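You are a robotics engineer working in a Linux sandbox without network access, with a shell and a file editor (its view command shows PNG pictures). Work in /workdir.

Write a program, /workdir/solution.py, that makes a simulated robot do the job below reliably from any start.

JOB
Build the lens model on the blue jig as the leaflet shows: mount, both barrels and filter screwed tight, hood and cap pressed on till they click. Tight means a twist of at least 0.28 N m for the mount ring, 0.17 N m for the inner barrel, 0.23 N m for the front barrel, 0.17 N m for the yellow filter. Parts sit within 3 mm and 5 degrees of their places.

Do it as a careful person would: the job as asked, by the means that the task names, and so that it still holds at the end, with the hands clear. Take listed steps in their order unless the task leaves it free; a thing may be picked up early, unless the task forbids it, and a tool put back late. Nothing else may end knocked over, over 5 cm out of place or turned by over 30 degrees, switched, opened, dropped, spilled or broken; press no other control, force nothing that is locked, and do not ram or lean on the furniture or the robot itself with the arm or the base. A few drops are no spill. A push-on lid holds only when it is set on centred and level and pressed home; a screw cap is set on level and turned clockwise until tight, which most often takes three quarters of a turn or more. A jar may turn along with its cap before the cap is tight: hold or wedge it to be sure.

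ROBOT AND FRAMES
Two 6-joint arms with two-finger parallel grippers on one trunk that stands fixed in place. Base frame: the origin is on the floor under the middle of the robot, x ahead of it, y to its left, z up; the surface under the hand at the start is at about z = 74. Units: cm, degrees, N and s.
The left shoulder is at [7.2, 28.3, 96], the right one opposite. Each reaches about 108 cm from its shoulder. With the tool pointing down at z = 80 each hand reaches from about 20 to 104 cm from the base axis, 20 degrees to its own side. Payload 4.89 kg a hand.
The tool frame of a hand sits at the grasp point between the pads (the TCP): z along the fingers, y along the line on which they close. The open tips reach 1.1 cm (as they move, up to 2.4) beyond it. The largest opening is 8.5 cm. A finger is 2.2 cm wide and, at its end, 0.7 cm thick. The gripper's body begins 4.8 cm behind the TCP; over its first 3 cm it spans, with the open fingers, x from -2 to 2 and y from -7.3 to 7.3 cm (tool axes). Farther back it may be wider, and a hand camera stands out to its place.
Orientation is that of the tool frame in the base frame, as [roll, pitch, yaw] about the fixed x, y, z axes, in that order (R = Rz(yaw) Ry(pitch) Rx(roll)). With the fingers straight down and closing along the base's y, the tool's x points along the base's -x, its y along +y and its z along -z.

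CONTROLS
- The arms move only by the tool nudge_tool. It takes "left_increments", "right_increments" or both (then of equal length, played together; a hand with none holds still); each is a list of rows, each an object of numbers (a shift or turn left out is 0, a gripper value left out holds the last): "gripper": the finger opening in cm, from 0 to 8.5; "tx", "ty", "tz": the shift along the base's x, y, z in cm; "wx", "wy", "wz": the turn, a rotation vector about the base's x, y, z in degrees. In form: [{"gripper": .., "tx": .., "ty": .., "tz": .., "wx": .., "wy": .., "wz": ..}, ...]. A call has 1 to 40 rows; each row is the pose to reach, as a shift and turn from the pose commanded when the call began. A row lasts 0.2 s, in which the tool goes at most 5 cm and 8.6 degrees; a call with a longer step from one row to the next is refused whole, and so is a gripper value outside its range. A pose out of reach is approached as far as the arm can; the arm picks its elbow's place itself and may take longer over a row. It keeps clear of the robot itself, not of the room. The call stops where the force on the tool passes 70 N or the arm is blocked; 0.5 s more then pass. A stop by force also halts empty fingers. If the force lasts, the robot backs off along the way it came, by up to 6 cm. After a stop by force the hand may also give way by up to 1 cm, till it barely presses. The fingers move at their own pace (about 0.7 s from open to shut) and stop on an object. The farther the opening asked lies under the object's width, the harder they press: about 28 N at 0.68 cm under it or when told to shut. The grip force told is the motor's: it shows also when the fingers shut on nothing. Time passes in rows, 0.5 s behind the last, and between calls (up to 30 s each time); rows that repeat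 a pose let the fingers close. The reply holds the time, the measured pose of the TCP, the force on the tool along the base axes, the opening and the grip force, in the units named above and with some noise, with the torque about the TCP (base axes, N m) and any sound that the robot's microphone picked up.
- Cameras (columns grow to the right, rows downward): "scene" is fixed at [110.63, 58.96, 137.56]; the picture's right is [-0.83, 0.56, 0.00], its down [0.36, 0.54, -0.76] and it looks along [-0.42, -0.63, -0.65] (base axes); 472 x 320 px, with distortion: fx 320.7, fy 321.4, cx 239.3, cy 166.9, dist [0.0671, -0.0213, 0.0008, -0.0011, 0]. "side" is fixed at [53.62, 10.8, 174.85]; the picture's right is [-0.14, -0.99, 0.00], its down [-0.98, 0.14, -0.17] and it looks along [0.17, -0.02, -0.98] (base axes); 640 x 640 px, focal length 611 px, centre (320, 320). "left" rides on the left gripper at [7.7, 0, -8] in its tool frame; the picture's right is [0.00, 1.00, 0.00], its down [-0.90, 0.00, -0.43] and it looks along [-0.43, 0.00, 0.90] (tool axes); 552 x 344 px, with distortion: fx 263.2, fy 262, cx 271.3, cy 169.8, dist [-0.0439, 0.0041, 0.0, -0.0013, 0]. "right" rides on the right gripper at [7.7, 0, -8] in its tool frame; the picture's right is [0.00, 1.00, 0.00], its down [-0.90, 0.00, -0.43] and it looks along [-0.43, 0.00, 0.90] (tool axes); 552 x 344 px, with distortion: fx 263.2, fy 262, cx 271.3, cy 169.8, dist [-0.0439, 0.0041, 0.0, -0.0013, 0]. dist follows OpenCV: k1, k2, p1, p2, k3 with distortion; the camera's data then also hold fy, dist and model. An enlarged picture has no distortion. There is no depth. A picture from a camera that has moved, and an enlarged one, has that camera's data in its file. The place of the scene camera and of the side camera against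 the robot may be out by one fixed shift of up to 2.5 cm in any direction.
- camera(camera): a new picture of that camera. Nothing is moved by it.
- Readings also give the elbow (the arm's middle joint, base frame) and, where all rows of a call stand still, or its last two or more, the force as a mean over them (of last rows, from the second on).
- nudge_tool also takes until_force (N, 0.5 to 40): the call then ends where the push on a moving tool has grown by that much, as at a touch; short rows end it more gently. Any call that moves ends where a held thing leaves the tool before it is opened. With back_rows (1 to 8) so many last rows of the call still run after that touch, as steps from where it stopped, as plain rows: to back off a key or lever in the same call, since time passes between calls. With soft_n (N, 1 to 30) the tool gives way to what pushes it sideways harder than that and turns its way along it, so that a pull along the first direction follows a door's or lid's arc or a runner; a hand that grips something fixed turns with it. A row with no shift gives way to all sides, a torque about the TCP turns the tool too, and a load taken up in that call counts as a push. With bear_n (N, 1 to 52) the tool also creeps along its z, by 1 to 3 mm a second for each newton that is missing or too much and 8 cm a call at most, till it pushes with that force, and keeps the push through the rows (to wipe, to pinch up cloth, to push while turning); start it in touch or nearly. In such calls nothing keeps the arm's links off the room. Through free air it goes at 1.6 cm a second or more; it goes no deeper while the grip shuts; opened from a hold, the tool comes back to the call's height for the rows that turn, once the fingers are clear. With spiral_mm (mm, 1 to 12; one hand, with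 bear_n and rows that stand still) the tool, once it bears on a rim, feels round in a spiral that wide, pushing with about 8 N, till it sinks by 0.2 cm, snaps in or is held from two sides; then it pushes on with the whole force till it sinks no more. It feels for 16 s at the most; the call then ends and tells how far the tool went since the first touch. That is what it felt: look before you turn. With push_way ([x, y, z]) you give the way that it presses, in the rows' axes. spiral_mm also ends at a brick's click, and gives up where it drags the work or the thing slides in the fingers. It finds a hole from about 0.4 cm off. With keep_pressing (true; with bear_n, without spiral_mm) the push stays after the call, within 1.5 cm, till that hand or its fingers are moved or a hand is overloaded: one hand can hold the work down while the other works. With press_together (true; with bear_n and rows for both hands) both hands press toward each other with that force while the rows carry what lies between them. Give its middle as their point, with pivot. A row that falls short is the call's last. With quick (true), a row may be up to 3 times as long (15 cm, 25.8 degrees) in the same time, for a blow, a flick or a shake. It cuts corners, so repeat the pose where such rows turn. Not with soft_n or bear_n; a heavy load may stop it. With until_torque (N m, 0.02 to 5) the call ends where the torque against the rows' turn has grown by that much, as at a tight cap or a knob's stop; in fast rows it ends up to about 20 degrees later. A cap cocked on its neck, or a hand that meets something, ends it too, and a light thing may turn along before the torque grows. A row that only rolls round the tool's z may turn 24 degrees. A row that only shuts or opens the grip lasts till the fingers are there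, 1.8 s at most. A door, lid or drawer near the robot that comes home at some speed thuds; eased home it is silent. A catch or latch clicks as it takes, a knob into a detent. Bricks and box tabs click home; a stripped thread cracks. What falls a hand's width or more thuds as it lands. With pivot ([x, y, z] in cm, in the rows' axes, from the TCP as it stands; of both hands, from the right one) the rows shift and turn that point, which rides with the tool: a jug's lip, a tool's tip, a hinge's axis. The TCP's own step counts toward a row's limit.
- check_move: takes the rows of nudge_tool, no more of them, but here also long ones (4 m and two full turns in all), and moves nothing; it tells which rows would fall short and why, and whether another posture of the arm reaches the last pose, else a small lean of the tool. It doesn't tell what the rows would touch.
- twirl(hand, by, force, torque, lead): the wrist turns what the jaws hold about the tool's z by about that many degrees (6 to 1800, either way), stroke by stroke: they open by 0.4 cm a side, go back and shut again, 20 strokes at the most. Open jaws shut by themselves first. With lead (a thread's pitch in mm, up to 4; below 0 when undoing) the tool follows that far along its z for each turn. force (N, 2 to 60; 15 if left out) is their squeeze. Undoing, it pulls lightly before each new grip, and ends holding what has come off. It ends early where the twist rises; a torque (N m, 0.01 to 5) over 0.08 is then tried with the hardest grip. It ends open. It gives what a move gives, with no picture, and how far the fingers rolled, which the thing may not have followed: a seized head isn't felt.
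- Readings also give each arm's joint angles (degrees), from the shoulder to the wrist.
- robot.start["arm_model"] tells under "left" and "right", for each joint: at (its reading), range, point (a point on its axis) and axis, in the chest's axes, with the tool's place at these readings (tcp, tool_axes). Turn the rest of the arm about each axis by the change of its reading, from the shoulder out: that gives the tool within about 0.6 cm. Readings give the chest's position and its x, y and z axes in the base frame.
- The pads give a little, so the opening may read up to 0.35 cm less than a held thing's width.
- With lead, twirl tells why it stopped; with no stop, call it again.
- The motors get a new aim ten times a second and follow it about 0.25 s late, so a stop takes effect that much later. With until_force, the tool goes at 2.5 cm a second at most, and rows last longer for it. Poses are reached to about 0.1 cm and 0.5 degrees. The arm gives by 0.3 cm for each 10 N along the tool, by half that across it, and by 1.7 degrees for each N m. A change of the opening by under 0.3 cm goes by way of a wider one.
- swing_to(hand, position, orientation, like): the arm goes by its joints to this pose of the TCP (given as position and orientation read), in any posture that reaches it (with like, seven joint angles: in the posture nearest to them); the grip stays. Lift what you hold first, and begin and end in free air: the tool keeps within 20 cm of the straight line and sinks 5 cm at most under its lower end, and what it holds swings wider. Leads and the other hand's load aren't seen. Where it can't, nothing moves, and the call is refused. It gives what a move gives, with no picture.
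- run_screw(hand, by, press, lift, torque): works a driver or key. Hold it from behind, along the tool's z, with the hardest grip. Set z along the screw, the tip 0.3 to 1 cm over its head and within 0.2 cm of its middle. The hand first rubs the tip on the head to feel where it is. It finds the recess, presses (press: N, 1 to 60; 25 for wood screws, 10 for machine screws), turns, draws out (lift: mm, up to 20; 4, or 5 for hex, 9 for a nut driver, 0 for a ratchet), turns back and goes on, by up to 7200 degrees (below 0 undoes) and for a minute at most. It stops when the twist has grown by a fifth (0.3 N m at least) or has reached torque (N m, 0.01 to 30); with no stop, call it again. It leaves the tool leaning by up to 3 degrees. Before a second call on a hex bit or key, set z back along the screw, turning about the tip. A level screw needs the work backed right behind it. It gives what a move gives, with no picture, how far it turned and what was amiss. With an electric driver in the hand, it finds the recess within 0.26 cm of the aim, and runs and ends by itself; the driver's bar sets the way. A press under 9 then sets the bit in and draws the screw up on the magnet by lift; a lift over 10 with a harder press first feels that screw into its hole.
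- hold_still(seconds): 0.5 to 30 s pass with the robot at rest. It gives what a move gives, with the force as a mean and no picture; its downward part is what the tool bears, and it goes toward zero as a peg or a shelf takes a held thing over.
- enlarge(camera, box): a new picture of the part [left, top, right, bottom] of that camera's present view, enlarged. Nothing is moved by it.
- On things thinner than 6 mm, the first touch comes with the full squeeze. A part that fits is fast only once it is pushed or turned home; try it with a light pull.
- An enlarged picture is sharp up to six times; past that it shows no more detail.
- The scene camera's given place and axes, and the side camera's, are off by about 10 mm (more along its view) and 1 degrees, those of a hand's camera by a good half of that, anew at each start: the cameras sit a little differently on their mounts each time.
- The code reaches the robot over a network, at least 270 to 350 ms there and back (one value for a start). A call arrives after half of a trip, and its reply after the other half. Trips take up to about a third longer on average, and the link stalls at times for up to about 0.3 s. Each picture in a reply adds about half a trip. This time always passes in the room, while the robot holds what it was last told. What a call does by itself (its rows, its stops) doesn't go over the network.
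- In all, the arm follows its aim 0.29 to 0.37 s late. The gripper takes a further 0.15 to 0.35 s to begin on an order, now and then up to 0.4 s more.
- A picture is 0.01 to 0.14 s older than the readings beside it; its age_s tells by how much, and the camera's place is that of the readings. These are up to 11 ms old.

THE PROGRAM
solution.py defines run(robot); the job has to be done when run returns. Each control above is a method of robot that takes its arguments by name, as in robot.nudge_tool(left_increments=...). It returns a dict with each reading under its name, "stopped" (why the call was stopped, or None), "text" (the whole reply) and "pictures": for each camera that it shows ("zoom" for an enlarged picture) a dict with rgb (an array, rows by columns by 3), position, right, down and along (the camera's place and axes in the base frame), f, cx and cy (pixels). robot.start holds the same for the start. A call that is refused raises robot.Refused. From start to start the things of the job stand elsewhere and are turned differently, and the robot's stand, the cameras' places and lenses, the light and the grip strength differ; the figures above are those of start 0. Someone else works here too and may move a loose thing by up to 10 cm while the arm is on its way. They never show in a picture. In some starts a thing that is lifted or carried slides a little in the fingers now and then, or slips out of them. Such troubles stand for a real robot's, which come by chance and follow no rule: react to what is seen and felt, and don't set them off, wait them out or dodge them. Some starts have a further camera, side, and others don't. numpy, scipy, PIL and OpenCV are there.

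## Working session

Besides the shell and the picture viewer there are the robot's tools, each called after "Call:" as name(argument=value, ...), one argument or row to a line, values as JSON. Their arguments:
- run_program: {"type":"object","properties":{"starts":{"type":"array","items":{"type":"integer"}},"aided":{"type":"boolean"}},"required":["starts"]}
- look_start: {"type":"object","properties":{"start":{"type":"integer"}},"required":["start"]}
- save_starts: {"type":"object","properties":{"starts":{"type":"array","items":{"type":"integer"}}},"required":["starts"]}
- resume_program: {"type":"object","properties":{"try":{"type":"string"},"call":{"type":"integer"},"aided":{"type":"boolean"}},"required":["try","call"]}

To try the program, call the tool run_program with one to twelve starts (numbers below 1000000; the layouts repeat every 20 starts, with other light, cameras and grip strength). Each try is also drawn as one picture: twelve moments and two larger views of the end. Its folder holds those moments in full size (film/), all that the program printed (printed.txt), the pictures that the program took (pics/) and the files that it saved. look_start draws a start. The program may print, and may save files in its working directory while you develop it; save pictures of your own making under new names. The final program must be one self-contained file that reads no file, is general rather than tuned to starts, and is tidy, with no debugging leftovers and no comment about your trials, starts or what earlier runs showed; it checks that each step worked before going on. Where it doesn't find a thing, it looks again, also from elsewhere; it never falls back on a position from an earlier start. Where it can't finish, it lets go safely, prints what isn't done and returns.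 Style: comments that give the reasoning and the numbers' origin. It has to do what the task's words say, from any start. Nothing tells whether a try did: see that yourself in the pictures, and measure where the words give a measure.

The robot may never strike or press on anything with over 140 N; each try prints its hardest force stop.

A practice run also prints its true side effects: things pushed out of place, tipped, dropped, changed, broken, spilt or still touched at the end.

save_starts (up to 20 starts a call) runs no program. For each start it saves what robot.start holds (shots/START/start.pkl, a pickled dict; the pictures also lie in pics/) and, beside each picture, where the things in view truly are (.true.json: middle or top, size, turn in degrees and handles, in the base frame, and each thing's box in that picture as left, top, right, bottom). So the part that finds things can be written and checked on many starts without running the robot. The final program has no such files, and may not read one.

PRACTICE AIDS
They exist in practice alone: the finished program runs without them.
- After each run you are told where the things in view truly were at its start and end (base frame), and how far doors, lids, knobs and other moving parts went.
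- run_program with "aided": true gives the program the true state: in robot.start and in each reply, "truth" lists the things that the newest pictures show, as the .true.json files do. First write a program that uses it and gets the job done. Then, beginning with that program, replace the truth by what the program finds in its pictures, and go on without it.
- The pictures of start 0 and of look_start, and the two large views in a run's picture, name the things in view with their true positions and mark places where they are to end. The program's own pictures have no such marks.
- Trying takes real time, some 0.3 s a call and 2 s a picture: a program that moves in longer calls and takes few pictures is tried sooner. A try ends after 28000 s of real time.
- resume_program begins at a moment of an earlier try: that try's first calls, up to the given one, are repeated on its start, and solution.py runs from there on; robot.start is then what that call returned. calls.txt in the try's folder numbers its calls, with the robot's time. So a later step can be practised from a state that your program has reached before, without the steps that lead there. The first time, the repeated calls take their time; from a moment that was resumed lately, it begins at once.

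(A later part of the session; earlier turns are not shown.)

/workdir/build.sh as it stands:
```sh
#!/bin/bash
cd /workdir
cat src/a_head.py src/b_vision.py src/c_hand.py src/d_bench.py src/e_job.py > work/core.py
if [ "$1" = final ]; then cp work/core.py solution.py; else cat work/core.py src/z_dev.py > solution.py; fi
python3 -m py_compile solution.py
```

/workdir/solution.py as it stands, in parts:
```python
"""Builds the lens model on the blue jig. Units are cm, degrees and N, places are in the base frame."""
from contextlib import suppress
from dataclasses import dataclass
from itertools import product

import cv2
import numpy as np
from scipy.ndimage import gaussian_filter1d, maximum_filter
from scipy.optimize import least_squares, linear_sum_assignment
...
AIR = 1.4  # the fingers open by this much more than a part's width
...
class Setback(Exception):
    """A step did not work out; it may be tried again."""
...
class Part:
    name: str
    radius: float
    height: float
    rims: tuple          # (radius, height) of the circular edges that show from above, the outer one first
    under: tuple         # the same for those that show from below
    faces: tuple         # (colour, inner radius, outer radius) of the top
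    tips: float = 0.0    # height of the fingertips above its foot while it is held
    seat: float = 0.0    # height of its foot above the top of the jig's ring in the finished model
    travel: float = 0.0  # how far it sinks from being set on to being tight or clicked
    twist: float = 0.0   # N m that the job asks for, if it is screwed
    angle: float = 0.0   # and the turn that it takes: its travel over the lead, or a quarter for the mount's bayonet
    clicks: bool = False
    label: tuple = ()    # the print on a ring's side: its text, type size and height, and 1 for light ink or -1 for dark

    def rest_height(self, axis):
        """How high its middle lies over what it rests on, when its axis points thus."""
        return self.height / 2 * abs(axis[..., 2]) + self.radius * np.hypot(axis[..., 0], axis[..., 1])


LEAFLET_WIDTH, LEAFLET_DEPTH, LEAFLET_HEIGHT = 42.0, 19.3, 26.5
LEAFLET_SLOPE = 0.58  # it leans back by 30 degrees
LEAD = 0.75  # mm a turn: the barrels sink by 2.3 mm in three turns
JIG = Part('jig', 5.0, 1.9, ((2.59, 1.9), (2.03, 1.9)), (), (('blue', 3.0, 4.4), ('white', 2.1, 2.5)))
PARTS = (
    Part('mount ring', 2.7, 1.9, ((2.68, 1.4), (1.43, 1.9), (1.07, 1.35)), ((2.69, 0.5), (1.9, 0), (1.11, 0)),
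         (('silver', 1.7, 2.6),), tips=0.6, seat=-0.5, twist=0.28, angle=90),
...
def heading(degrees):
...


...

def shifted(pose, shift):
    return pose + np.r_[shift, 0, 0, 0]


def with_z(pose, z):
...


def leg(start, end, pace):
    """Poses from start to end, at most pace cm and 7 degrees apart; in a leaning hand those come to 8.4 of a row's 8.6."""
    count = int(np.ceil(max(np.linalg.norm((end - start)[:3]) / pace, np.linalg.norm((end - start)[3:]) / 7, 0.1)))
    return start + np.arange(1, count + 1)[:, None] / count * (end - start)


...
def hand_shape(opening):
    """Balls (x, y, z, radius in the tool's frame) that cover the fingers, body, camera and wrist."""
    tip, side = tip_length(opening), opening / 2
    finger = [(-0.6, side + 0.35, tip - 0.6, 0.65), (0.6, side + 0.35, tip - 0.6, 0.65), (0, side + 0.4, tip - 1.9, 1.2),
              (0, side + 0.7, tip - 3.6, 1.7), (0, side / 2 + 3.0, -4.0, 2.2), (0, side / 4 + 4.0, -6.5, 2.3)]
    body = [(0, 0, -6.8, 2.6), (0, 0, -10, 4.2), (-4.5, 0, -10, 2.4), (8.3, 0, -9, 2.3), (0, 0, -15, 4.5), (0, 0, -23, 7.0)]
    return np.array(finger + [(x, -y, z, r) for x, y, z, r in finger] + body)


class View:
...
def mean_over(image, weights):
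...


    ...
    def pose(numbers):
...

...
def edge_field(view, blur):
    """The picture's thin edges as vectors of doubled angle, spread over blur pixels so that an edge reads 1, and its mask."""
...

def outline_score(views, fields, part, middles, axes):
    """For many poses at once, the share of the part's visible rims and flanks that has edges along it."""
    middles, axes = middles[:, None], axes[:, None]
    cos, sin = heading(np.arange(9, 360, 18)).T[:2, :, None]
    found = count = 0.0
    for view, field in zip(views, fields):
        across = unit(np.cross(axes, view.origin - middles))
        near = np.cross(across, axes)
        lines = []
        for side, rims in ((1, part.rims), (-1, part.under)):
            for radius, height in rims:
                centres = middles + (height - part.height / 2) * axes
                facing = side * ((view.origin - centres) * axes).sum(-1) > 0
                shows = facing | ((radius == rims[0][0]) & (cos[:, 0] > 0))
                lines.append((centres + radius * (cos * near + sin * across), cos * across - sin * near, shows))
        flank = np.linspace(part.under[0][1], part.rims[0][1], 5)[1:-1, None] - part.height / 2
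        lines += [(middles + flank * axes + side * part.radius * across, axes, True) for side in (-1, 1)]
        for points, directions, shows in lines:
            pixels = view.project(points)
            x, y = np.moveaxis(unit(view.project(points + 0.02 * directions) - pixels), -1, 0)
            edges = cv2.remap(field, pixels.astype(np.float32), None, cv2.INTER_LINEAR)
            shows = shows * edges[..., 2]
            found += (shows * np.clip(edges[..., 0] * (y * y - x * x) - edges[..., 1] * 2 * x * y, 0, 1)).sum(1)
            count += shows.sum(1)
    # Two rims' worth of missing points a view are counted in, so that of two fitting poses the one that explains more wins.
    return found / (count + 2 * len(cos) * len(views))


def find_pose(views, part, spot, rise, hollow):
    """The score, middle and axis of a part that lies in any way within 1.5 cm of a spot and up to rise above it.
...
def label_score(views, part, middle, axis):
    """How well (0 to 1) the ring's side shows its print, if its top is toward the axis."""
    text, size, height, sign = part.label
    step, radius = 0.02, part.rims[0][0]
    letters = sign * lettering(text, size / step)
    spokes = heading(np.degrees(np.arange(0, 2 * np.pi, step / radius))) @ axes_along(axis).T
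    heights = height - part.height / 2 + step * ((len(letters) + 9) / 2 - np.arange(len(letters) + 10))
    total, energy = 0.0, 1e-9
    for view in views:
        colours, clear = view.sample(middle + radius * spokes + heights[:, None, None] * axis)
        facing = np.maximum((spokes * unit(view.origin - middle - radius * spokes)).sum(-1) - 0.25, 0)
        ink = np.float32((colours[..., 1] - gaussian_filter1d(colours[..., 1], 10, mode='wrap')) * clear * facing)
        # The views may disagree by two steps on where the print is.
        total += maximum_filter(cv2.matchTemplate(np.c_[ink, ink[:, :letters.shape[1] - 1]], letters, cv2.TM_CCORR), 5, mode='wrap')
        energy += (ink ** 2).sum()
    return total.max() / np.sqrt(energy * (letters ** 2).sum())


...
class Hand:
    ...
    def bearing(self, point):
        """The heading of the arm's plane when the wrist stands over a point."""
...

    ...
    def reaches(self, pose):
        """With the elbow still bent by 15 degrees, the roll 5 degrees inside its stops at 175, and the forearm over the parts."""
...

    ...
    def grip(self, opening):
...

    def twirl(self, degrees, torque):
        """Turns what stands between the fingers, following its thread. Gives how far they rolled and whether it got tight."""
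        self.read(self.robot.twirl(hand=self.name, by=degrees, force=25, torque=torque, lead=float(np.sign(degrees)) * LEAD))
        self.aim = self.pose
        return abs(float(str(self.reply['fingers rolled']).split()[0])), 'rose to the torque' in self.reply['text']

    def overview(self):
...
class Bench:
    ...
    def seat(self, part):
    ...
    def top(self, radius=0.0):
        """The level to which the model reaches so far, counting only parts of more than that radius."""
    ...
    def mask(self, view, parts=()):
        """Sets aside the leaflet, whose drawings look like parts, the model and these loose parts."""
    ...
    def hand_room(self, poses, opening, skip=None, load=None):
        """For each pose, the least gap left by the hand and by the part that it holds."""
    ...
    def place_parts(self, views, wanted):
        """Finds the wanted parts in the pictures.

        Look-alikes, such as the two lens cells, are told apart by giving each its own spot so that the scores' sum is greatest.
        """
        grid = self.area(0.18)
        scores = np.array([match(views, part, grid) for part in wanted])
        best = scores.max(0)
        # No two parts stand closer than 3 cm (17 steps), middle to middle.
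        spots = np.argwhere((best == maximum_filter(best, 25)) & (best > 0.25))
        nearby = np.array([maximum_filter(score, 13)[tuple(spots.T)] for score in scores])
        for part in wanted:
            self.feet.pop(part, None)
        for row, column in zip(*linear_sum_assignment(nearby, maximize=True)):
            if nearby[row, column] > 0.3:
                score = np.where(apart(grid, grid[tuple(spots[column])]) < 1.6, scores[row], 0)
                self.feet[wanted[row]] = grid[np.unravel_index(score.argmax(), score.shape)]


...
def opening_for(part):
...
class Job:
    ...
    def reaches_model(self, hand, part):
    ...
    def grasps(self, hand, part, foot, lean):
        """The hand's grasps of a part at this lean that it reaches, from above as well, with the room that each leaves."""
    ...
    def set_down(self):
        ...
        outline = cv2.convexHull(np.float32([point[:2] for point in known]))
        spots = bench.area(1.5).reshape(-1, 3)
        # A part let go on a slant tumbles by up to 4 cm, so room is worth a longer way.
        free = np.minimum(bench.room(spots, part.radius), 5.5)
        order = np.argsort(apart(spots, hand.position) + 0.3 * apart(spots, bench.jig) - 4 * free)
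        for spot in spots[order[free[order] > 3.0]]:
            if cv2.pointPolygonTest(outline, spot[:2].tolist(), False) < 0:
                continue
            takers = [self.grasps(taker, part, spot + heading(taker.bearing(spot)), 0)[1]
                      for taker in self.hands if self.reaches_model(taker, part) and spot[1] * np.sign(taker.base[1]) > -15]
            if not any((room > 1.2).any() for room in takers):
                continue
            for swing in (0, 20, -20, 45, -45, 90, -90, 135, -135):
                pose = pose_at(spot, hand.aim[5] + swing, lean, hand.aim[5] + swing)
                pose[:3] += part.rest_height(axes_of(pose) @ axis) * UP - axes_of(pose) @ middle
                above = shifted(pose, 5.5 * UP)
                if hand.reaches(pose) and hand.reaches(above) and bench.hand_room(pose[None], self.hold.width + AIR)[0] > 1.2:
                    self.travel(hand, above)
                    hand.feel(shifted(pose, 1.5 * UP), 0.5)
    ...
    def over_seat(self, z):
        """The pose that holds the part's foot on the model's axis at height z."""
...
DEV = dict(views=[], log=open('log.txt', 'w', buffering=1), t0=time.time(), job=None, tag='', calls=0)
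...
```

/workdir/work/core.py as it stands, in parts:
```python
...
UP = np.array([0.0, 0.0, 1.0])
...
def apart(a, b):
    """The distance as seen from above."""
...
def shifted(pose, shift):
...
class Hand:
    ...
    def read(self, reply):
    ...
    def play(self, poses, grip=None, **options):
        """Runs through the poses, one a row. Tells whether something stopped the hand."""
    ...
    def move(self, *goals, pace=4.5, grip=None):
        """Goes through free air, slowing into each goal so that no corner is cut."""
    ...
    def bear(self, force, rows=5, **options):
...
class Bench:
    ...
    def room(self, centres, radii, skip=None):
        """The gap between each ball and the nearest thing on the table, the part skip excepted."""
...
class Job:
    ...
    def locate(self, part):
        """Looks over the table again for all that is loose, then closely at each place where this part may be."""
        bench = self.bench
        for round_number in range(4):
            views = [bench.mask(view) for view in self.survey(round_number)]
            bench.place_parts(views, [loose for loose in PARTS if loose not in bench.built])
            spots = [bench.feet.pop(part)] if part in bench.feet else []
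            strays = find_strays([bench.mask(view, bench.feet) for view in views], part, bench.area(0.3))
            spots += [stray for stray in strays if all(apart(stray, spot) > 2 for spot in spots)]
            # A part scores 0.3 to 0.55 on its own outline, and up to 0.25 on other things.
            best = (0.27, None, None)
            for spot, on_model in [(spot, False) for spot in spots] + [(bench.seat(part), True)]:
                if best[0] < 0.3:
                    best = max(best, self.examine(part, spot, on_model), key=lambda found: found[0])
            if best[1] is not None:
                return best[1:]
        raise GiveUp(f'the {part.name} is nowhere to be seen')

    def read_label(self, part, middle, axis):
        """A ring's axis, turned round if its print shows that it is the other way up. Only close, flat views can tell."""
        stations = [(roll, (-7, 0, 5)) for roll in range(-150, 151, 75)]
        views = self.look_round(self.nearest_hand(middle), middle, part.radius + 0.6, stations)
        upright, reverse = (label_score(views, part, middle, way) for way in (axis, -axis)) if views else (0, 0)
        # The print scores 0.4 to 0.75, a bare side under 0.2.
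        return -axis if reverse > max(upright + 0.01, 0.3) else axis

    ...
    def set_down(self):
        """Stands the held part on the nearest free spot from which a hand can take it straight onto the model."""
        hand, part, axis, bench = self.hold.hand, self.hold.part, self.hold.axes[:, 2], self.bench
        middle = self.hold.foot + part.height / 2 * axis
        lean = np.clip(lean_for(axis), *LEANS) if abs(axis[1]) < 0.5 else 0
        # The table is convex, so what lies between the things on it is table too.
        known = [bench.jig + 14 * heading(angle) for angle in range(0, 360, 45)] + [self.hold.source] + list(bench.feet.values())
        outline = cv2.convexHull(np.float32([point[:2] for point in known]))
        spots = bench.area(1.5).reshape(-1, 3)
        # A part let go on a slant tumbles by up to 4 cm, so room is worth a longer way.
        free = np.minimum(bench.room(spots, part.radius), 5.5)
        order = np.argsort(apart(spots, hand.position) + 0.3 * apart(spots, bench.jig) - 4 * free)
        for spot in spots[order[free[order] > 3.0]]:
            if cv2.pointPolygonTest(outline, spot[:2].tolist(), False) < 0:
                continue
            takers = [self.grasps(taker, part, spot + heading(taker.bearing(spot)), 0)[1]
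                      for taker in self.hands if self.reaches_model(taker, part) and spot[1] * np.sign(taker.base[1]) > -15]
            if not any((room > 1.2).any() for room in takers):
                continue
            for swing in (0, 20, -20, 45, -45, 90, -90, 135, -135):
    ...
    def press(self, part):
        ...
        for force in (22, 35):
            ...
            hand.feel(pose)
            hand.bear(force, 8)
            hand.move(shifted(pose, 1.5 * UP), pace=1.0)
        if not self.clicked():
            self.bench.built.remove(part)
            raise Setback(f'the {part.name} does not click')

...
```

View /workdir/runs/019_start34/film.png

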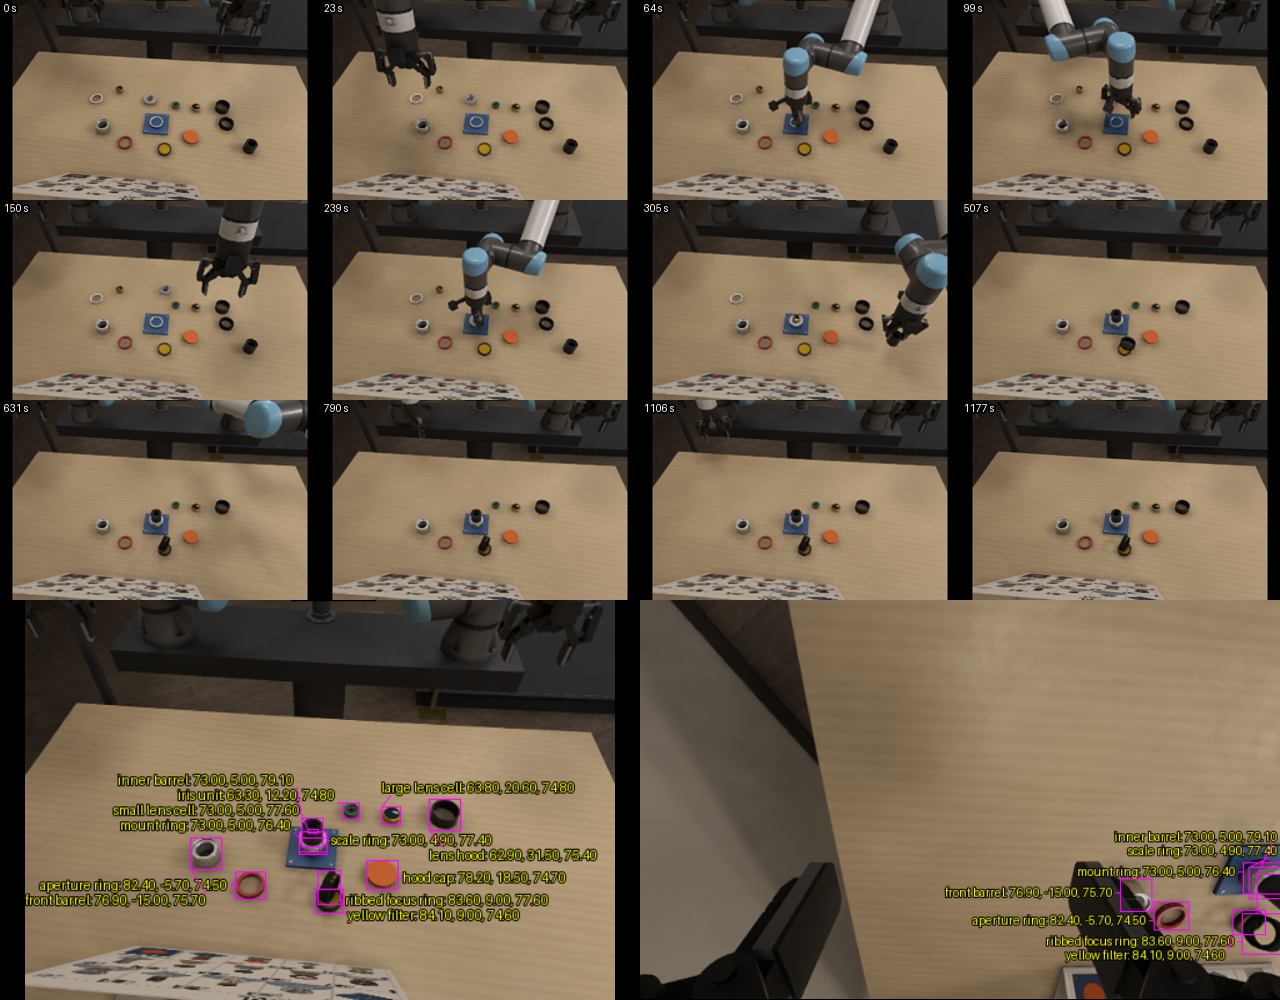

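```bash
cd /workdir && grep -E "\] parts" runs/019_start34/log.txt | cut -c1-220 | head -5; cp -r src work/src_v19
python3 - <<'E'
import re
def sub(f,a,b):
    s=open(f).read(); assert s.count(a)==1,(f,a,s.count(a)); open(f,'w').write(s.replace(a,b))
J='src/e_job.py'
sub(J,"""        # A part let go on a slant tumbles by up to 4 cm, so room is worth a longer way.
        free = np.minimum(bench.room(spots, part.radius), 5.5)
""","""        # A part let go on a slant tumbles by about its own width, so room is worth a longer way.
        # Its old place does not count as free: it may have covered another part there.
        free = np.minimum(bench.room(spots, part.radius), apart(spots, self.hold.source) - 2 * part.radius).clip(max=5.5)
""")
sub(J,"""            hand.bear(force, 8)
            hand.move(shifted(pose, 1.5 * UP), pace=1.0)
""","""            hand.bear(force, 8)
            # The robot takes tips that leave a rim for a lost hold and stops there, so the rise comes in two calls.
            hand.play(shifted(pose, 0.7 * UP)[None])
            hand.move(shifted(pose, 1.5 * UP), pace=1.0)
""")
sub(J,"""        # The print scores 0.4 to 0.75, a bare side under 0.2.
""","""        # Figures look much alike upside down, so the two ways are compared; under 0.3 there is only grain to be seen.
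""")
sub(J,"""            # A part scores 0.3 to 0.55 on its own outline, and up to 0.25 on other things.
""","""            # Faint edges leave a true outline a third to a half of the full score; chance edges give up to a quarter.
""")
E
awk 'length>125{print FILENAME":"FNR": "length}' src/[a-e]*.py; python3 -m pyflakes work/core.py 2>&1 | head
```

```text
[  99.0   163] parts mount 60.8,1.1 small 56.3,-12.9 inner 80.9,39.1 scale 62.0,-21.8 focus 70.7,32.2 apert 82.2,-5.9 iris  63.1,12.1 large 63.5,20.5 front 76.8,-15.1 yello 84.0,8.8 lens  62.8,31.3 hood  78.1,18.4 missin
[ 162.8   226] parts mount 54.7,7.2 small 56.3,-13.1 inner 80.9,39.1 scale 62.0,-21.8 focus 70.7,32.2 apert 82.2,-5.7 iris  63.1,12.1 large 63.5,20.5 front 76.6,-15.1 yello 84.0,8.8 lens  62.8,31.3 hood  78.1,18.4 missin
[ 492.0   515] parts focus 82.2,9.9 apert 82.2,-5.7 iris  63.1,12.1 large 63.5,20.5 front 76.6,-15.1 lens  62.8,31.3 hood  78.1,18.4 missing ['yellow filter']
[ 610.9   603] parts apert 82.2,-5.7 iris  63.1,12.1 large 63.5,20.5 front 76.6,-15.1 yello 84.0,9.0 lens  62.8,31.3 hood  77.9,18.4 missing ['focus ring']
[ 735.4   730] parts focus 62.6,31.3 apert 82.0,-5.9 iris  63.1,12.1 large 63.5,20.5 front 76.6,-15.1 lens  83.5,9.6 hood  77.9,18.4 missing ['yellow filter']
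src/b_vision.py:35: 128
src/b_vision.py:88: 129
src/b_vision.py:153: 126
src/b_vision.py:205: 127
src/b_vision.py:207: 130
src/b_vision.py:231: 134
src/b_vision.py:249: 132
src/b_vision.py:294: 126
src/b_vision.py:304: 135
src/c_hand.py:54: 130
src/c_hand.py:107: 126
src/d_bench.py:22: 129
src/d_bench.py:26: 126
src/d_bench.py:27: 130
src/d_bench.py:73: 126
src/d_bench.py:81: 130
src/d_bench.py:89: 126
src/d_bench.py:94: 128
src/e_job.py:107: 130
src/e_job.py:144: 131
src/e_job.py:358: 129
src/e_job.py:376: 126
python3.13: No module named pyflakes
```

```bash
cd /workdir && python3 - <<'E'
def sub(f,a,b):
    s=open(f).read(); assert s.count(a)==1,(f,a,s.count(a)); open(f,'w').write(s.replace(a,b))
A,B,C,D,J=('src/%s.py'%n for n in ('a_head','b_vision','c_hand','d_bench','e_job'))
sub(A,'''"""Builds the lens model on the blue jig. Units are cm, degrees and N, places are in the base frame."""
''','''"""Builds the lens model on the blue jig. Units are cm, degrees and N, places are in the base frame.

The hand cameras find the jig, the leaflet and the parts, and are calibrated on the jig's ring, since the fits
allow less error than their mounts do. Then, in the leaflet's order, each part is measured from close above,
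taken, lowered onto its seat by feel, checked in a picture, and screwed to a torque or pressed till it clicks.
A part that has slipped or been moved is sought again and, if need be, set upright.
"""
''')
sub(A,'''PARTS = (
''','''# The kit in the leaflet's order, with the parts' own dimensions. Each seat follows from the shoulder that the part
# rests on, and tips keeps the fingers on its widest section and above whatever surrounds it in the model.
PARTS = (
''')
sub(A,'''    twist: float = 0.0   # N m that the job asks for, if it is screwed
''','''    twist: float = 0.0   # N m that the job asks for, if it is screwed,
''')
sub(A,'''    label: tuple = ()    # the print on a ring's side: its text, type size and height, and 1 for light ink or -1 for dark
''','''    label: tuple = ()    # the print on a ring's side: text, type size, height, and 1 for light ink or -1 for dark
''')
sub(A,'''    """Poses from start to end, at most pace cm and 7 degrees apart; in a leaning hand those come to 8.4 of a row's 8.6."""
''','''    """Poses from start to end, at most pace cm and 7 degrees apart, which stays under a row's 8.6 at any lean."""
''')
sub(A,'''    finger = [(-0.6, side + 0.35, tip - 0.6, 0.65), (0.6, side + 0.35, tip - 0.6, 0.65), (0, side + 0.4, tip - 1.9, 1.2),
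              (0, side + 0.7, tip - 3.6, 1.7), (0, side / 2 + 3.0, -4.0, 2.2), (0, side / 4 + 4.0, -6.5, 2.3)]
    body = [(0, 0, -6.8, 2.6), (0, 0, -10, 4.2), (-4.5, 0, -10, 2.4), (8.3, 0, -9, 2.3), (0, 0, -15, 4.5), (0, 0, -23, 7.0)]
''','''    finger = [(-0.6, side + 0.35, tip - 0.6, 0.65), (0.6, side + 0.35, tip - 0.6, 0.65),
              (0, side + 0.4, tip - 1.9, 1.2), (0, side + 0.7, tip - 3.6, 1.7),
              (0, side / 2 + 3.0, -4.0, 2.2), (0, side / 4 + 4.0, -6.5, 2.3)]
    body = [(0, 0, -6.8, 2.6), (0, 0, -10, 4.2), (-4.5, 0, -10, 2.4), (8.3, 0, -9, 2.3),
            (0, 0, -15, 4.5), (0, 0, -23, 7.0)]
''')
sub(C,"""        return abs(float(str(self.reply['fingers rolled']).split()[0])), 'rose to the torque' in self.reply['text']
""","""        rolled = float(str(self.reply.get('fingers rolled', 0)).split()[0])
        return abs(rolled), 'rose to the torque' in self.reply['text']
""")
sub(D,"""        # No two parts stand closer than 3 cm (17 steps), middle to middle.
""","""        # Even the two smallest parts cannot stand closer than 3.3 cm, so peaks within 12 steps (2.2 cm) are one.
""")
E
./build.sh final; awk 'length>120{print FNR": "$0}' solution.py
```

```text
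190:         self.told_axes = Rotation.from_matrix(np.transpose([picture[k] for k in ('right', 'down', 'along')])).as_matrix()
214:         rgb = cv2.remap(self.picture['rgb'].astype(np.float32), pixels, None, cv2.INTER_LINEAR, borderMode=cv2.BORDER_REPLICATE)
267:             for field, phase in (((along_x ** 2 - along_y ** 2), np.cos(2 * angle)), (2 * along_x * along_y, np.sin(2 * angle))):
289:     """The sharpest edge within band of each rim, spoke by spoke: rays in the camera's axes, and the rims they belong to."""
332:     """The picture's thin edges as vectors of doubled angle, spread over blur pixels so that an edge reads 1, and its mask."""
364:     # Two rims' worth of missing points a view are counted in, so that of two fitting poses the one that explains more wins.
384:     for blur, keep in ((0.25, 120), (0.18, 80), (0.13, 50), (0.1, 30), (0.07, 15), (0.05, 8), (0.04, 3), (0.04, 1), (0.04, 1)):
386:         scores = outline_score(views, [edge_field(view, blur * scale) for view in views], part, middles, axes) + 0.01 * axes[:, 2]
404:     """The text as a picture of mean 0, at size pixels to the em, with the letter widths and heights of a bold sans type."""
410:         cv2.putText(image, letter, (int(x - cv2.getTextSize(letter, *font, 0)[0][0] / 2), int(0.91 * em)), *font, 255, int(0.12 * em))
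411:     image = cv2.GaussianBlur(cv2.resize(np.float32(image), None, fx=0.25, fy=0.25, interpolation=cv2.INTER_AREA), (0, 0), 1)
428:         total += maximum_filter(cv2.matchTemplate(np.c_[ink, ink[:, :letters.shape[1] - 1]], letters, cv2.TM_CCORR), 5, mode='wrap')
473:     """Up to three spots where something of the part's size, whatever its shape, lies on the bare table or the jig's plate."""
483:     sides = [mean_over(odd / weights, (abs(beyond - 2.5) < 0.8) & side) for side in (x > abs(y), x < -abs(y), y > abs(x), y < -abs(x))]
554:         """By how many cm the arm could stretch farther in this pose, the roll of its last joint, and the forearm's end."""
564:         """With the elbow still bent by 15 degrees, the roll 5 degrees inside its stops at 175, and the forearm over the parts."""
582:             plain = not self.reply['stopped'] and 'bear_n' not in options and np.linalg.norm((self.pose - goal)[:3]) < 0.6
617:         """Turns what stands between the fingers, following its thread. Gives how far they rolled and whether it got tight."""
618:         self.read(self.robot.twirl(hand=self.name, by=degrees, force=25, torque=torque, lead=float(np.sign(degrees)) * LEAD))
660:         return max([self.table + JIG.height] + [self.seat(part)[2] + part.height for part in self.built if part.radius > radius])
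664:         profile = (-0.5 * heading(back), LEAFLET_DEPTH * heading(back), LEAFLET_HEIGHT * (UP + LEAFLET_SLOPE * heading(back)))
665:         return np.array([foot + side * LEAFLET_WIDTH / 2 * heading(back + 90) + corner for side in (-1, 1) for corner in profile])
669:         return [(self.jig, 2.9, self.top())] + [(self.feet[part], part.radius, self.table + part.height) for part in parts]
711:                 ways.append([with_z(start, z), shifted(with_z(start, z), first * away), shifted(with_z(goal, z), last * away),
719:             poses = np.concatenate([leg(a, b, 1.0) for a, b in zip([start] + way, way) if abs(b - a).max() > 0.01] + [goal[None]])
727:         return [b for a, b in zip([start] + way, way[:-1]) if abs(b - a).max() > 0.01 and abs(b - goal).max() > 0.01] + [goal]
732:         Look-alikes, such as the two lens cells, are told apart by giving each its own spot so that the scores' sum is greatest.
749:     """The pose that grips a width at the given pose's point, or as much higher as keeps the fingers over the level floor."""
827:             # The fingers take up the lowest third of a picture. The rest is mostly table, or else floor in one of the three.
852:         stations = ((0, (0, 0, 7)), (-65, (1, 4, 17)), (-130, (0, 0, 7)), (-20, (0, -5, 19)), (65, (0, -3, 11)), (130, (0, 2, 8)))
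889:         """The score, middle and axis of the part if it lies at the spot, from slanting views all round that show both its ends."""
896:         return find_pose(views if on_model else [bench.mask(view, bench.feet) for view in views], part, spot, rise, on_model)
917:         """A ring's axis, turned round if its print shows that it is the other way up. Only close, flat views can tell."""
964:         """The hand's grasps of a part at this lean that it reaches, from above as well, with the room that each leaves."""
973:         return apart(pose, hand.aim) / 100 + abs(pose[5] - hand.aim[5]) / 400 + max(0, -np.sign(hand.base[1]) * pose[1] - 15)
1036:         A grip across it does best with the hand leaning toward its top. One on its two ends only gets it out of a corner.
1065:         """Takes up a fallen part and sets it down turned by up to 100 degrees; one that is upside down takes two goes."""
1103:         known = [bench.jig + 14 * heading(angle) for angle in range(0, 360, 45)] + [self.hold.source] + list(bench.feet.values())
1108:         free = np.minimum(bench.room(spots, part.radius), apart(spots, self.hold.source) - 2 * part.radius).clip(max=5.5)
1114:                       for taker in self.hands if self.reaches_model(taker, part) and spot[1] * np.sign(taker.base[1]) > -15]
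1121:                 if hand.reaches(pose) and hand.reaches(above) and bench.hand_room(pose[None], self.hold.width + AIR)[0] > 1.2:
```

```bash
cd /workdir && python3 - <<'E'
import glob
files=sorted(glob.glob('src/[a-e]*.py'))
def sub(a,b):
    hit=[f for f in files if a in open(f).read()]
    assert len(hit)==1,(a,hit); s=open(hit[0]).read(); assert s.count(a)==1,a; open(hit[0],'w').write(s.replace(a,b))
sub("""        self.told_axes = Rotation.from_matrix(np.transpose([picture[k] for k in ('right', 'down', 'along')])).as_matrix()
""","""        axes = np.transpose([picture[key] for key in ('right', 'down', 'along')])
        self.told_axes = Rotation.from_matrix(axes).as_matrix()  # square again after the rounding
""")
sub("""        rgb = cv2.remap(self.picture['rgb'].astype(np.float32), pixels, None, cv2.INTER_LINEAR, borderMode=cv2.BORDER_REPLICATE)
""","""        rgb = cv2.remap(np.float32(self.picture['rgb']), pixels, None, cv2.INTER_LINEAR,
                        borderMode=cv2.BORDER_REPLICATE)
""")
sub("""            for field, phase in (((along_x ** 2 - along_y ** 2), np.cos(2 * angle)), (2 * along_x * along_y, np.sin(2 * angle))):
""","""            for field, phase in ((along_x ** 2 - along_y ** 2, np.cos(2 * angle)),
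                                 (2 * along_x * along_y, np.sin(2 * angle))):
""")
sub('''"""The sharpest edge within band of each rim, spoke by spoke: rays in the camera's axes, and the rims they belong to."""''',
    '''"""The sharpest edge within band of each rim, spoke by spoke: rays in the camera's axes, and their rims."""''')
sub('''"""The picture's thin edges as vectors of doubled angle, spread over blur pixels so that an edge reads 1, and its mask."""''',
    '''"""Thin edges as vectors of doubled angle, spread over blur pixels so that an edge reads 1, and the mask."""''')
sub("""    # Two rims' worth of missing points a view are counted in, so that of two fitting poses the one that explains more wins.
""","""    # Each view counts two missing rims in, so that of two fitting poses the one that explains more wins.
""")
sub("""    for blur, keep in ((0.25, 120), (0.18, 80), (0.13, 50), (0.1, 30), (0.07, 15), (0.05, 8), (0.04, 3), (0.04, 1), (0.04, 1)):
""","""    for blur, keep in zip((0.25, 0.18, 0.13, 0.1, 0.07, 0.05, 0.04, 0.04, 0.04), (120, 80, 50, 30, 15, 8, 3, 1, 1)):
        fields = [edge_field(view, blur * scale) for view in views]
""")
sub("""outline_score(views, [edge_field(view, blur * scale) for view in views], part, middles, axes)""","""outline_score(views, fields, part, middles, axes)""")
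sub('''"""The text as a picture of mean 0, at size pixels to the em, with the letter widths and heights of a bold sans type."""''',
    '''"""The text as a picture of mean 0, at size pixels to the em, with the letter sizes of a bold sans type."""''')
sub("""        cv2.putText(image, letter, (int(x - cv2.getTextSize(letter, *font, 0)[0][0] / 2), int(0.91 * em)), *font, 255, int(0.12 * em))
    image = cv2.GaussianBlur(cv2.resize(np.float32(image), None, fx=0.25, fy=0.25, interpolation=cv2.INTER_AREA), (0, 0), 1)
""","""        corner = int(x - cv2.getTextSize(letter, *font, 0)[0][0] / 2), int(0.91 * em)
        cv2.putText(image, letter, corner, *font, 255, int(0.12 * em))
    image = cv2.resize(np.float32(image), None, fx=0.25, fy=0.25, interpolation=cv2.INTER_AREA)
    image = cv2.GaussianBlur(image, (0, 0), 1)
""")
sub("""        # The views may disagree by two steps on where the print is.
        total += maximum_filter(cv2.matchTemplate(np.c_[ink, ink[:, :letters.shape[1] - 1]], letters, cv2.TM_CCORR), 5, mode='wrap')
""","""        fit = cv2.matchTemplate(np.c_[ink, ink[:, :letters.shape[1] - 1]], letters, cv2.TM_CCORR)
        total += maximum_filter(fit, 5, mode='wrap')  # the views may disagree by two steps on where the print is
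""")
sub('''"""How well (0 to 1) the ring's side shows its print, if its top is toward the axis."""''','''"""How well (0 to about 1) the ring's side shows its print, if its top is toward the axis."""''')
sub('''"""Up to three spots where something of the part's size, whatever its shape, lies on the bare table or the jig's plate."""''',
    '''"""Up to three spots where something of the part's size, in any shape, lies on the table or the jig's plate."""''')
sub("""    sides = [mean_over(odd / weights, (abs(beyond - 2.5) < 0.8) & side) for side in (x > abs(y), x < -abs(y), y > abs(x), y < -abs(x))]
""","""    sides = [mean_over(odd / weights, (abs(beyond - 2.5) < 0.8) & side)
             for side in (x > abs(y), x < -abs(y), y > abs(x), y < -abs(x))]
""")
sub('''"""By how many cm the arm could stretch farther in this pose, the roll of its last joint, and the forearm's end."""''',
    '''"""How many cm farther the arm could stretch in this pose, its last joint's roll, and the forearm's end."""''')
sub('''"""With the elbow still bent by 15 degrees, the roll 5 degrees inside its stops at 175, and the forearm over the parts."""''',
    '''"""With the elbow still bent by 15 degrees, the roll inside its stops at 175, and the forearm over the parts."""''')
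sub("""            plain = not self.reply['stopped'] and 'bear_n' not in options and np.linalg.norm((self.pose - goal)[:3]) < 0.6
""","""            arrived = np.linalg.norm((self.pose - goal)[:3]) < 0.6
            plain = arrived and not self.reply['stopped'] and 'bear_n' not in options
""")
sub('''"""Turns what stands between the fingers, following its thread. Gives how far they rolled and whether it got tight."""
        self.read(self.robot.twirl(hand=self.name, by=degrees, force=25, torque=torque, lead=float(np.sign(degrees)) * LEAD))
''','''"""Turns what stands between the fingers along its thread. Gives how far they rolled and if it got tight."""
        lead = LEAD if degrees > 0 else -LEAD
        self.read(self.robot.twirl(hand=self.name, by=degrees, force=25, torque=torque, lead=lead))
''')
sub("""        return max([self.table + JIG.height] + [self.seat(part)[2] + part.height for part in self.built if part.radius > radius])
""","""        tops = [self.seat(part)[2] + part.height for part in self.built if part.radius > radius]
        return max([self.table + JIG.height] + tops)
""")
sub("""        profile = (-0.5 * heading(back), LEAFLET_DEPTH * heading(back), LEAFLET_HEIGHT * (UP + LEAFLET_SLOPE * heading(back)))
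        return np.array([foot + side * LEAFLET_WIDTH / 2 * heading(back + 90) + corner for side in (-1, 1) for corner in profile])
""","""        behind, half = heading(back), LEAFLET_WIDTH / 2 * heading(back + 90)
        profile = (-0.5 * behind, LEAFLET_DEPTH * behind, LEAFLET_HEIGHT * (UP + LEAFLET_SLOPE * behind))
        return np.array([foot + side + corner for side in (-half, half) for corner in profile])
""")
sub("""        return [(self.jig, 2.9, self.top())] + [(self.feet[part], part.radius, self.table + part.height) for part in parts]
""","""        loose = [(self.feet[part], part.radius, self.table + part.height) for part in parts]
        return [(self.jig, 2.9, self.top())] + loose
""")
sub("""                ways.append([with_z(start, z), shifted(with_z(start, z), first * away), shifted(with_z(goal, z), last * away),
                             with_z(goal, z), goal])
""","""                up, down = with_z(start, z), with_z(goal, z)
                ways.append([up, shifted(up, first * away), shifted(down, last * away), down, goal])
""")
sub("""            poses = np.concatenate([leg(a, b, 1.0) for a, b in zip([start] + way, way) if abs(b - a).max() > 0.01] + [goal[None]])
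""","""            legs = [leg(a, b, 1.0) for a, b in zip([start] + way, way) if differ(a, b)]
            poses = np.concatenate(legs + [goal[None]])
""")
sub("""        return [b for a, b in zip([start] + way, way[:-1]) if abs(b - a).max() > 0.01 and abs(b - goal).max() > 0.01] + [goal]
""","""        return [b for a, b in zip([start] + way, way[:-1]) if differ(a, b) and differ(b, goal)] + [goal]
""")
sub("""def shifted(pose, shift):""","""def differ(a, b):
    return abs(a - b).max() > 0.01


def shifted(pose, shift):""")
sub("""        Look-alikes, such as the two lens cells, are told apart by giving each its own spot so that the scores' sum is greatest.
""","""        Look-alikes, such as the lens cells, are told apart by giving each its own spot, for the greatest sum of scores.
""")
sub('''"""The pose that grips a width at the given pose's point, or as much higher as keeps the fingers over the level floor."""''',
    '''"""The pose that grips a width at the given pose's point, or higher, to keep the fingers over the level floor."""''')
sub("""            # The fingers take up the lowest third of a picture. The rest is mostly table, or else floor in one of the three.
""","""            # The fingers take up a picture's lowest third. The rest is mostly table in at least two of the three.
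""")
sub("""        stations = ((0, (0, 0, 7)), (-65, (1, 4, 17)), (-130, (0, 0, 7)), (-20, (0, -5, 19)), (65, (0, -3, 11)), (130, (0, 2, 8)))
""","""        stations = ((0, (0, 0, 7)), (-65, (1, 4, 17)), (-130, (0, 0, 7)),
                    (-20, (0, -5, 19)), (65, (0, -3, 11)), (130, (0, 2, 8)))
""")
sub('''"""The score, middle and axis of the part if it lies at the spot, from slanting views all round that show both its ends."""''',
    '''"""The score, middle and axis of the part if it lies at the spot, from slanting views all round."""''')
sub("""        return find_pose(views if on_model else [bench.mask(view, bench.feet) for view in views], part, spot, rise, on_model)
""","""        if not on_model:
            views = [bench.mask(view, bench.feet) for view in views]
        return find_pose(views, part, spot, rise, on_model)
""")
sub('''"""A ring's axis, turned round if its print shows that it is the other way up. Only close, flat views can tell."""''',
    '''"""A ring's axis, turned round if its print is the other way up, which only close, flat views can tell."""''')
sub('''"""The hand's grasps of a part at this lean that it reaches, from above as well, with the room that each leaves."""''',
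    '''"""The grasps of a part at this lean that the hand reaches, from above too, and the room that each leaves."""''')
sub("""        return apart(pose, hand.aim) / 100 + abs(pose[5] - hand.aim[5]) / 400 + max(0, -np.sign(hand.base[1]) * pose[1] - 15)
""","""        across = -np.sign(hand.base[1]) * pose[1]
        return apart(pose, hand.aim) / 100 + abs(pose[5] - hand.aim[5]) / 400 + max(0, across - 15)
""")
sub("""        A grip across it does best with the hand leaning toward its top. One on its two ends only gets it out of a corner.
""","""        A grip across it does best with the hand leaning toward its top. One on its ends only gets it out of a corner.
""")
sub('''"""Takes up a fallen part and sets it down turned by up to 100 degrees; one that is upside down takes two goes."""''',
    '''"""Takes up a fallen part and sets it down turned by up to 100 degrees; an inverted one takes two goes."""''')
sub("""        known = [bench.jig + 14 * heading(angle) for angle in range(0, 360, 45)] + [self.hold.source] + list(bench.feet.values())
""","""        known = [*(bench.jig + 14 * heading(np.arange(0, 360, 45))), self.hold.source, *bench.feet.values()]
""")
sub("""        free = np.minimum(bench.room(spots, part.radius), apart(spots, self.hold.source) - 2 * part.radius).clip(max=5.5)
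""","""        from_source = apart(spots, self.hold.source) - 2 * part.radius
        free = np.minimum(bench.room(spots, part.radius), from_source).clip(max=5.5)
""")
sub("""            takers = [self.grasps(taker, part, spot + heading(taker.bearing(spot)), 0)[1]
                      for taker in self.hands if self.reaches_model(taker, part) and spot[1] * np.sign(taker.base[1]) > -15]
""","""            takers = [self.grasps(taker, part, spot + heading(taker.bearing(spot)), 0)[1] for taker in self.hands
                      if self.reaches_model(taker, part) and spot[1] * np.sign(taker.base[1]) > -15]
""")
sub("""                if hand.reaches(pose) and hand.reaches(above) and bench.hand_room(pose[None], self.hold.width + AIR)[0] > 1.2:
""","""                if (hand.reaches(pose) and hand.reaches(above)
                        and bench.hand_room(pose[None], self.hold.width + AIR)[0] > 1.2):
""")
E
./build.sh final; awk 'length>120{print FNR": "$0}' solution.py
cat > work/exp6.py <<'E'

_screw = Job.screw
def _screw2(j, part):
    if ('backed', part.name) not in DEV:
        DEV['backed', part.name] = True
        angle, part.angle = part.angle, 99999
        try:
            return _screw(j, part)
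        finally:
            part.angle = angle
    return _screw(j, part)
Job.screw = _screw2
_check = Job.check_hold
def _drop(j):
    hand, part = j.hold.hand, j.hold.part
    if part.name == 'hood cap' and 'dropped' not in DEV:
        DEV['dropped'] = True
        hand.move(j.over_seat(j.bench.top() + 0.1), pace=0.5)
        hand.grip(opening_for(part))
        raise Setback('DROPPED cap')
    _check(j)
Job.check_hold = _drop
E
./build.sh && cat work/exp6.py >> solution.py && python3 -m py_compile solution.py
```

```text
(no output)
```

Call:
run_program(
  starts=[10,5,3],
  aided=true,
)

```text
start 10: the program ran to its end; ended at 2796 s after 757 calls; force stops 0; side effects: none; picture: runs/020_start10/film.png
truly, at the start (base frame, cm): small lens cell middle [60.5, -12.1, 75.1], turned 21.0 degrees; scale ring middle [83.3, 9.7, 74.5], turned 100.0 degrees; ribbed focus ring middle [82.4, -2.5, 74.9], turned 24.0 degrees; aperture ring middle [80.5, -16.4, 74.5], turned -23.0 degrees; iris unit middle [44.9, 13.5, 74.8], turned -177.0 degrees; large lens cell middle [68.2, -8.6, 74.8], turned 48.0 degrees; mount ring middle [45.6, 27.2, 74.9], turned 77.0 degrees; inner barrel middle [59.1, 20.0, 76.2], turned -148.0 degrees; front barrel middle [63.2, -19.1, 75.7], turned -116.0 degrees; yellow filter middle [39.8, -4.2, 74.6], turned -170.0 degrees; lens hood middle [71.1, 31.7, 75.4], turned -90.0 degrees; hood cap middle [56.4, 8.7, 74.7], turned -95.0 degrees
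truly, at the end (base frame, cm): small lens cell middle [68.0, 10.0, 77.6], turned -44.0 degrees; scale ring middle [83.3, 9.7, 74.5], turned 100.0 degrees; ribbed focus ring middle [82.4, -2.5, 74.9], turned 24.0 degrees; aperture ring middle [80.5, -16.4, 74.5], turned -23.0 degrees; iris unit middle [44.9, 13.5, 74.8], turned -177.0 degrees; large lens cell middle [68.2, -8.6, 74.8], turned 48.0 degrees; mount ring middle [68.0, 10.0, 76.4], turned -38.0 degrees; inner barrel middle [68.0, 10.0, 79.2], turned 149.0 degrees; front barrel middle [63.2, -19.1, 75.7], turned -116.0 degrees; yellow filter middle [39.8, -4.2, 74.6], turned -170.0 degrees; lens hood middle [71.1, 31.7, 75.4], turned -90.0 degrees; hood cap middle [56.4, 8.7, 74.7], turned -95.0 degrees
the mount ring does not screw home
the inner barrel does not screw home
the inner barrel does not screw home
the inner barrel does not screw home
the inner barrel does not screw home
the inner barrel does not screw home
the inner barrel does not screw home
the inner barrel does not screw home
the inner barrel does not screw home
the inner barrel does not screw home
the inner barrel does not screw home
the inner barrel does not screw home
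the inner barrel does not screw home
Giving up: no success in 12 goes. Not done: inner barrel, scale ring, focus ring, aperture ring, iris unit, large lens cell, front barrel, yellow filter, lens hood, hood cap

start 5: the program ran to its end; ended at 3150 s after 862 calls; force stops 0; side effects: none; picture: runs/020_start5/film.png
truly, at the start (base frame, cm): small lens cell middle [83.3, 8.0, 75.1], turned 132.0 degrees; scale ring middle [80.0, 29.2, 74.5], turned -87.0 degrees; ribbed focus ring middle [83.3, -1.8, 74.9], turned 23.0 degrees; aperture ring middle [83.5, -11.3, 74.5], turned -30.0 degrees; iris unit middle [90.9, 26.8, 74.8], turned 49.0 degrees; large lens cell middle [100.8, 33.2, 74.8], turned 128.0 degrees; mount ring middle [75.5, 14.1, 74.9], turned -147.0 degrees; inner barrel middle [99.0, 11.7, 76.2], turned -88.0 degrees; front barrel middle [95.6, -0.1, 75.7], turned 7.0 degrees; yellow filter middle [64.3, -4.7, 74.6], turned -50.0 degrees; lens hood middle [89.8, 37.0, 75.4], turned 118.0 degrees; hood cap middle [92.3, -19.6, 74.7], turned -170.0 degrees
truly, at the end (base frame, cm): small lens cell middle [88.0, 15.0, 77.6], turned 33.0 degrees; scale ring middle [80.0, 29.2, 74.5], turned -87.0 degrees; ribbed focus ring middle [83.3, -1.8, 74.9], turned 23.0 degrees; aperture ring middle [83.5, -11.3, 74.5], turned -30.0 degrees; iris unit middle [90.9, 26.8, 74.8], turned 49.0 degrees; large lens cell middle [100.8, 33.2, 74.8], turned 128.0 degrees; mount ring middle [88.0, 15.0, 76.4], turned 118.0 degrees; inner barrel middle [88.0, 15.0, 79.2], turned -135.0 degrees; front barrel middle [95.6, -0.1, 75.7], turned 7.0 degrees; yellow filter middle [64.3, -4.7, 74.6], turned -50.0 degrees; lens hood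 middle [89.8, 37.0, 75.4], turned 118.0 degrees; hood cap middle [92.3, -19.6, 74.7], turned -170.0 degrees
the mount ring does not screw home
the inner barrel does not screw home
the inner barrel does not screw home
the inner barrel does not screw home
the inner barrel does not screw home
the inner barrel does not screw home
the inner barrel does not screw home
the inner barrel does not screw home
the inner barrel does not screw home
the inner barrel does not screw home
the inner barrel does not screw home
the inner barrel does not screw home
the inner barrel does not screw home
Giving up: no success in 12 goes. Not done: inner barrel, scale ring, focus ring, aperture ring, iris unit, large lens cell, front barrel, yellow filter, lens hood, hood cap

start 3: the program ran to its end; ended at 3301 s after 869 calls; force stops 0; side effects: none; picture: runs/020_start3/film.png
truly, at the start (base frame, cm): small lens cell middle [87.4, 4.9, 75.1], turned 53.0 degrees; scale ring middle [75.7, -2.7, 74.5], turned -13.0 degrees; ribbed focus ring middle [56.1, 32.4, 74.9], turned 100.0 degrees; aperture ring middle [62.6, 9.4, 74.5], turned -168.0 degrees; iris unit middle [74.7, 34.0, 74.8], turned -73.0 degrees; large lens cell middle [67.0, 21.2, 74.8], turned 119.0 degrees; mount ring middle [75.2, 22.6, 74.9], turned -55.0 degrees; inner barrel middle [82.8, 44.2, 76.2], turned 56.0 degrees; front barrel middle [79.5, -15.8, 75.7], turned 140.0 degrees; yellow filter middle [66.5, 0.7, 74.6], turned 134.0 degrees; lens hood middle [105.7, 33.1, 75.4], turned 60.0 degrees; hood cap middle [88.0, 19.7, 74.7], turned -165.0 degrees
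truly, at the end (base frame, cm): small lens cell middle [77.9, 10.0, 77.6], turned 20.0 degrees; scale ring middle [75.7, -2.7, 74.5], turned -13.0 degrees; ribbed focus ring middle [56.1, 32.4, 74.9], turned 100.0 degrees; aperture ring middle [62.6, 9.4, 74.5], turned -168.0 degrees; iris unit middle [74.7, 34.0, 74.8], turned -73.0 degrees; large lens cell middle [67.0, 21.2, 74.8], turned 119.0 degrees; mount ring middle [78.0, 10.0, 76.4], turned -94.0 degrees; inner barrel middle [78.0, 10.0, 79.2], turned 24.0 degrees; front barrel middle [79.5, -15.8, 75.7], turned 140.0 degrees; yellow filter middle [66.5, 0.7, 74.6], turned 134.0 degrees; lens hood middle [105.7, 33.1, 75.4], turned 60.0 degrees; hood cap middle [88.0, 19.7, 74.7], turned -165.0 degrees
the mount ring does not screw home
the inner barrel does not screw home
the inner barrel does not screw home
the inner barrel does not screw home
the inner barrel does not screw home
the inner barrel does not screw home
the inner barrel does not screw home
the inner barrel does not screw home
the inner barrel does not screw home
the inner barrel does not screw home
the inner barrel does not screw home
the inner barrel does not screw home
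the inner barrel does not screw home
Giving up: no success in 12 goes. Not done: inner barrel, scale ring, focus ring, aperture ring, iris unit, large lens cell, front barrel, yellow filter, lens hood, hood cap
```

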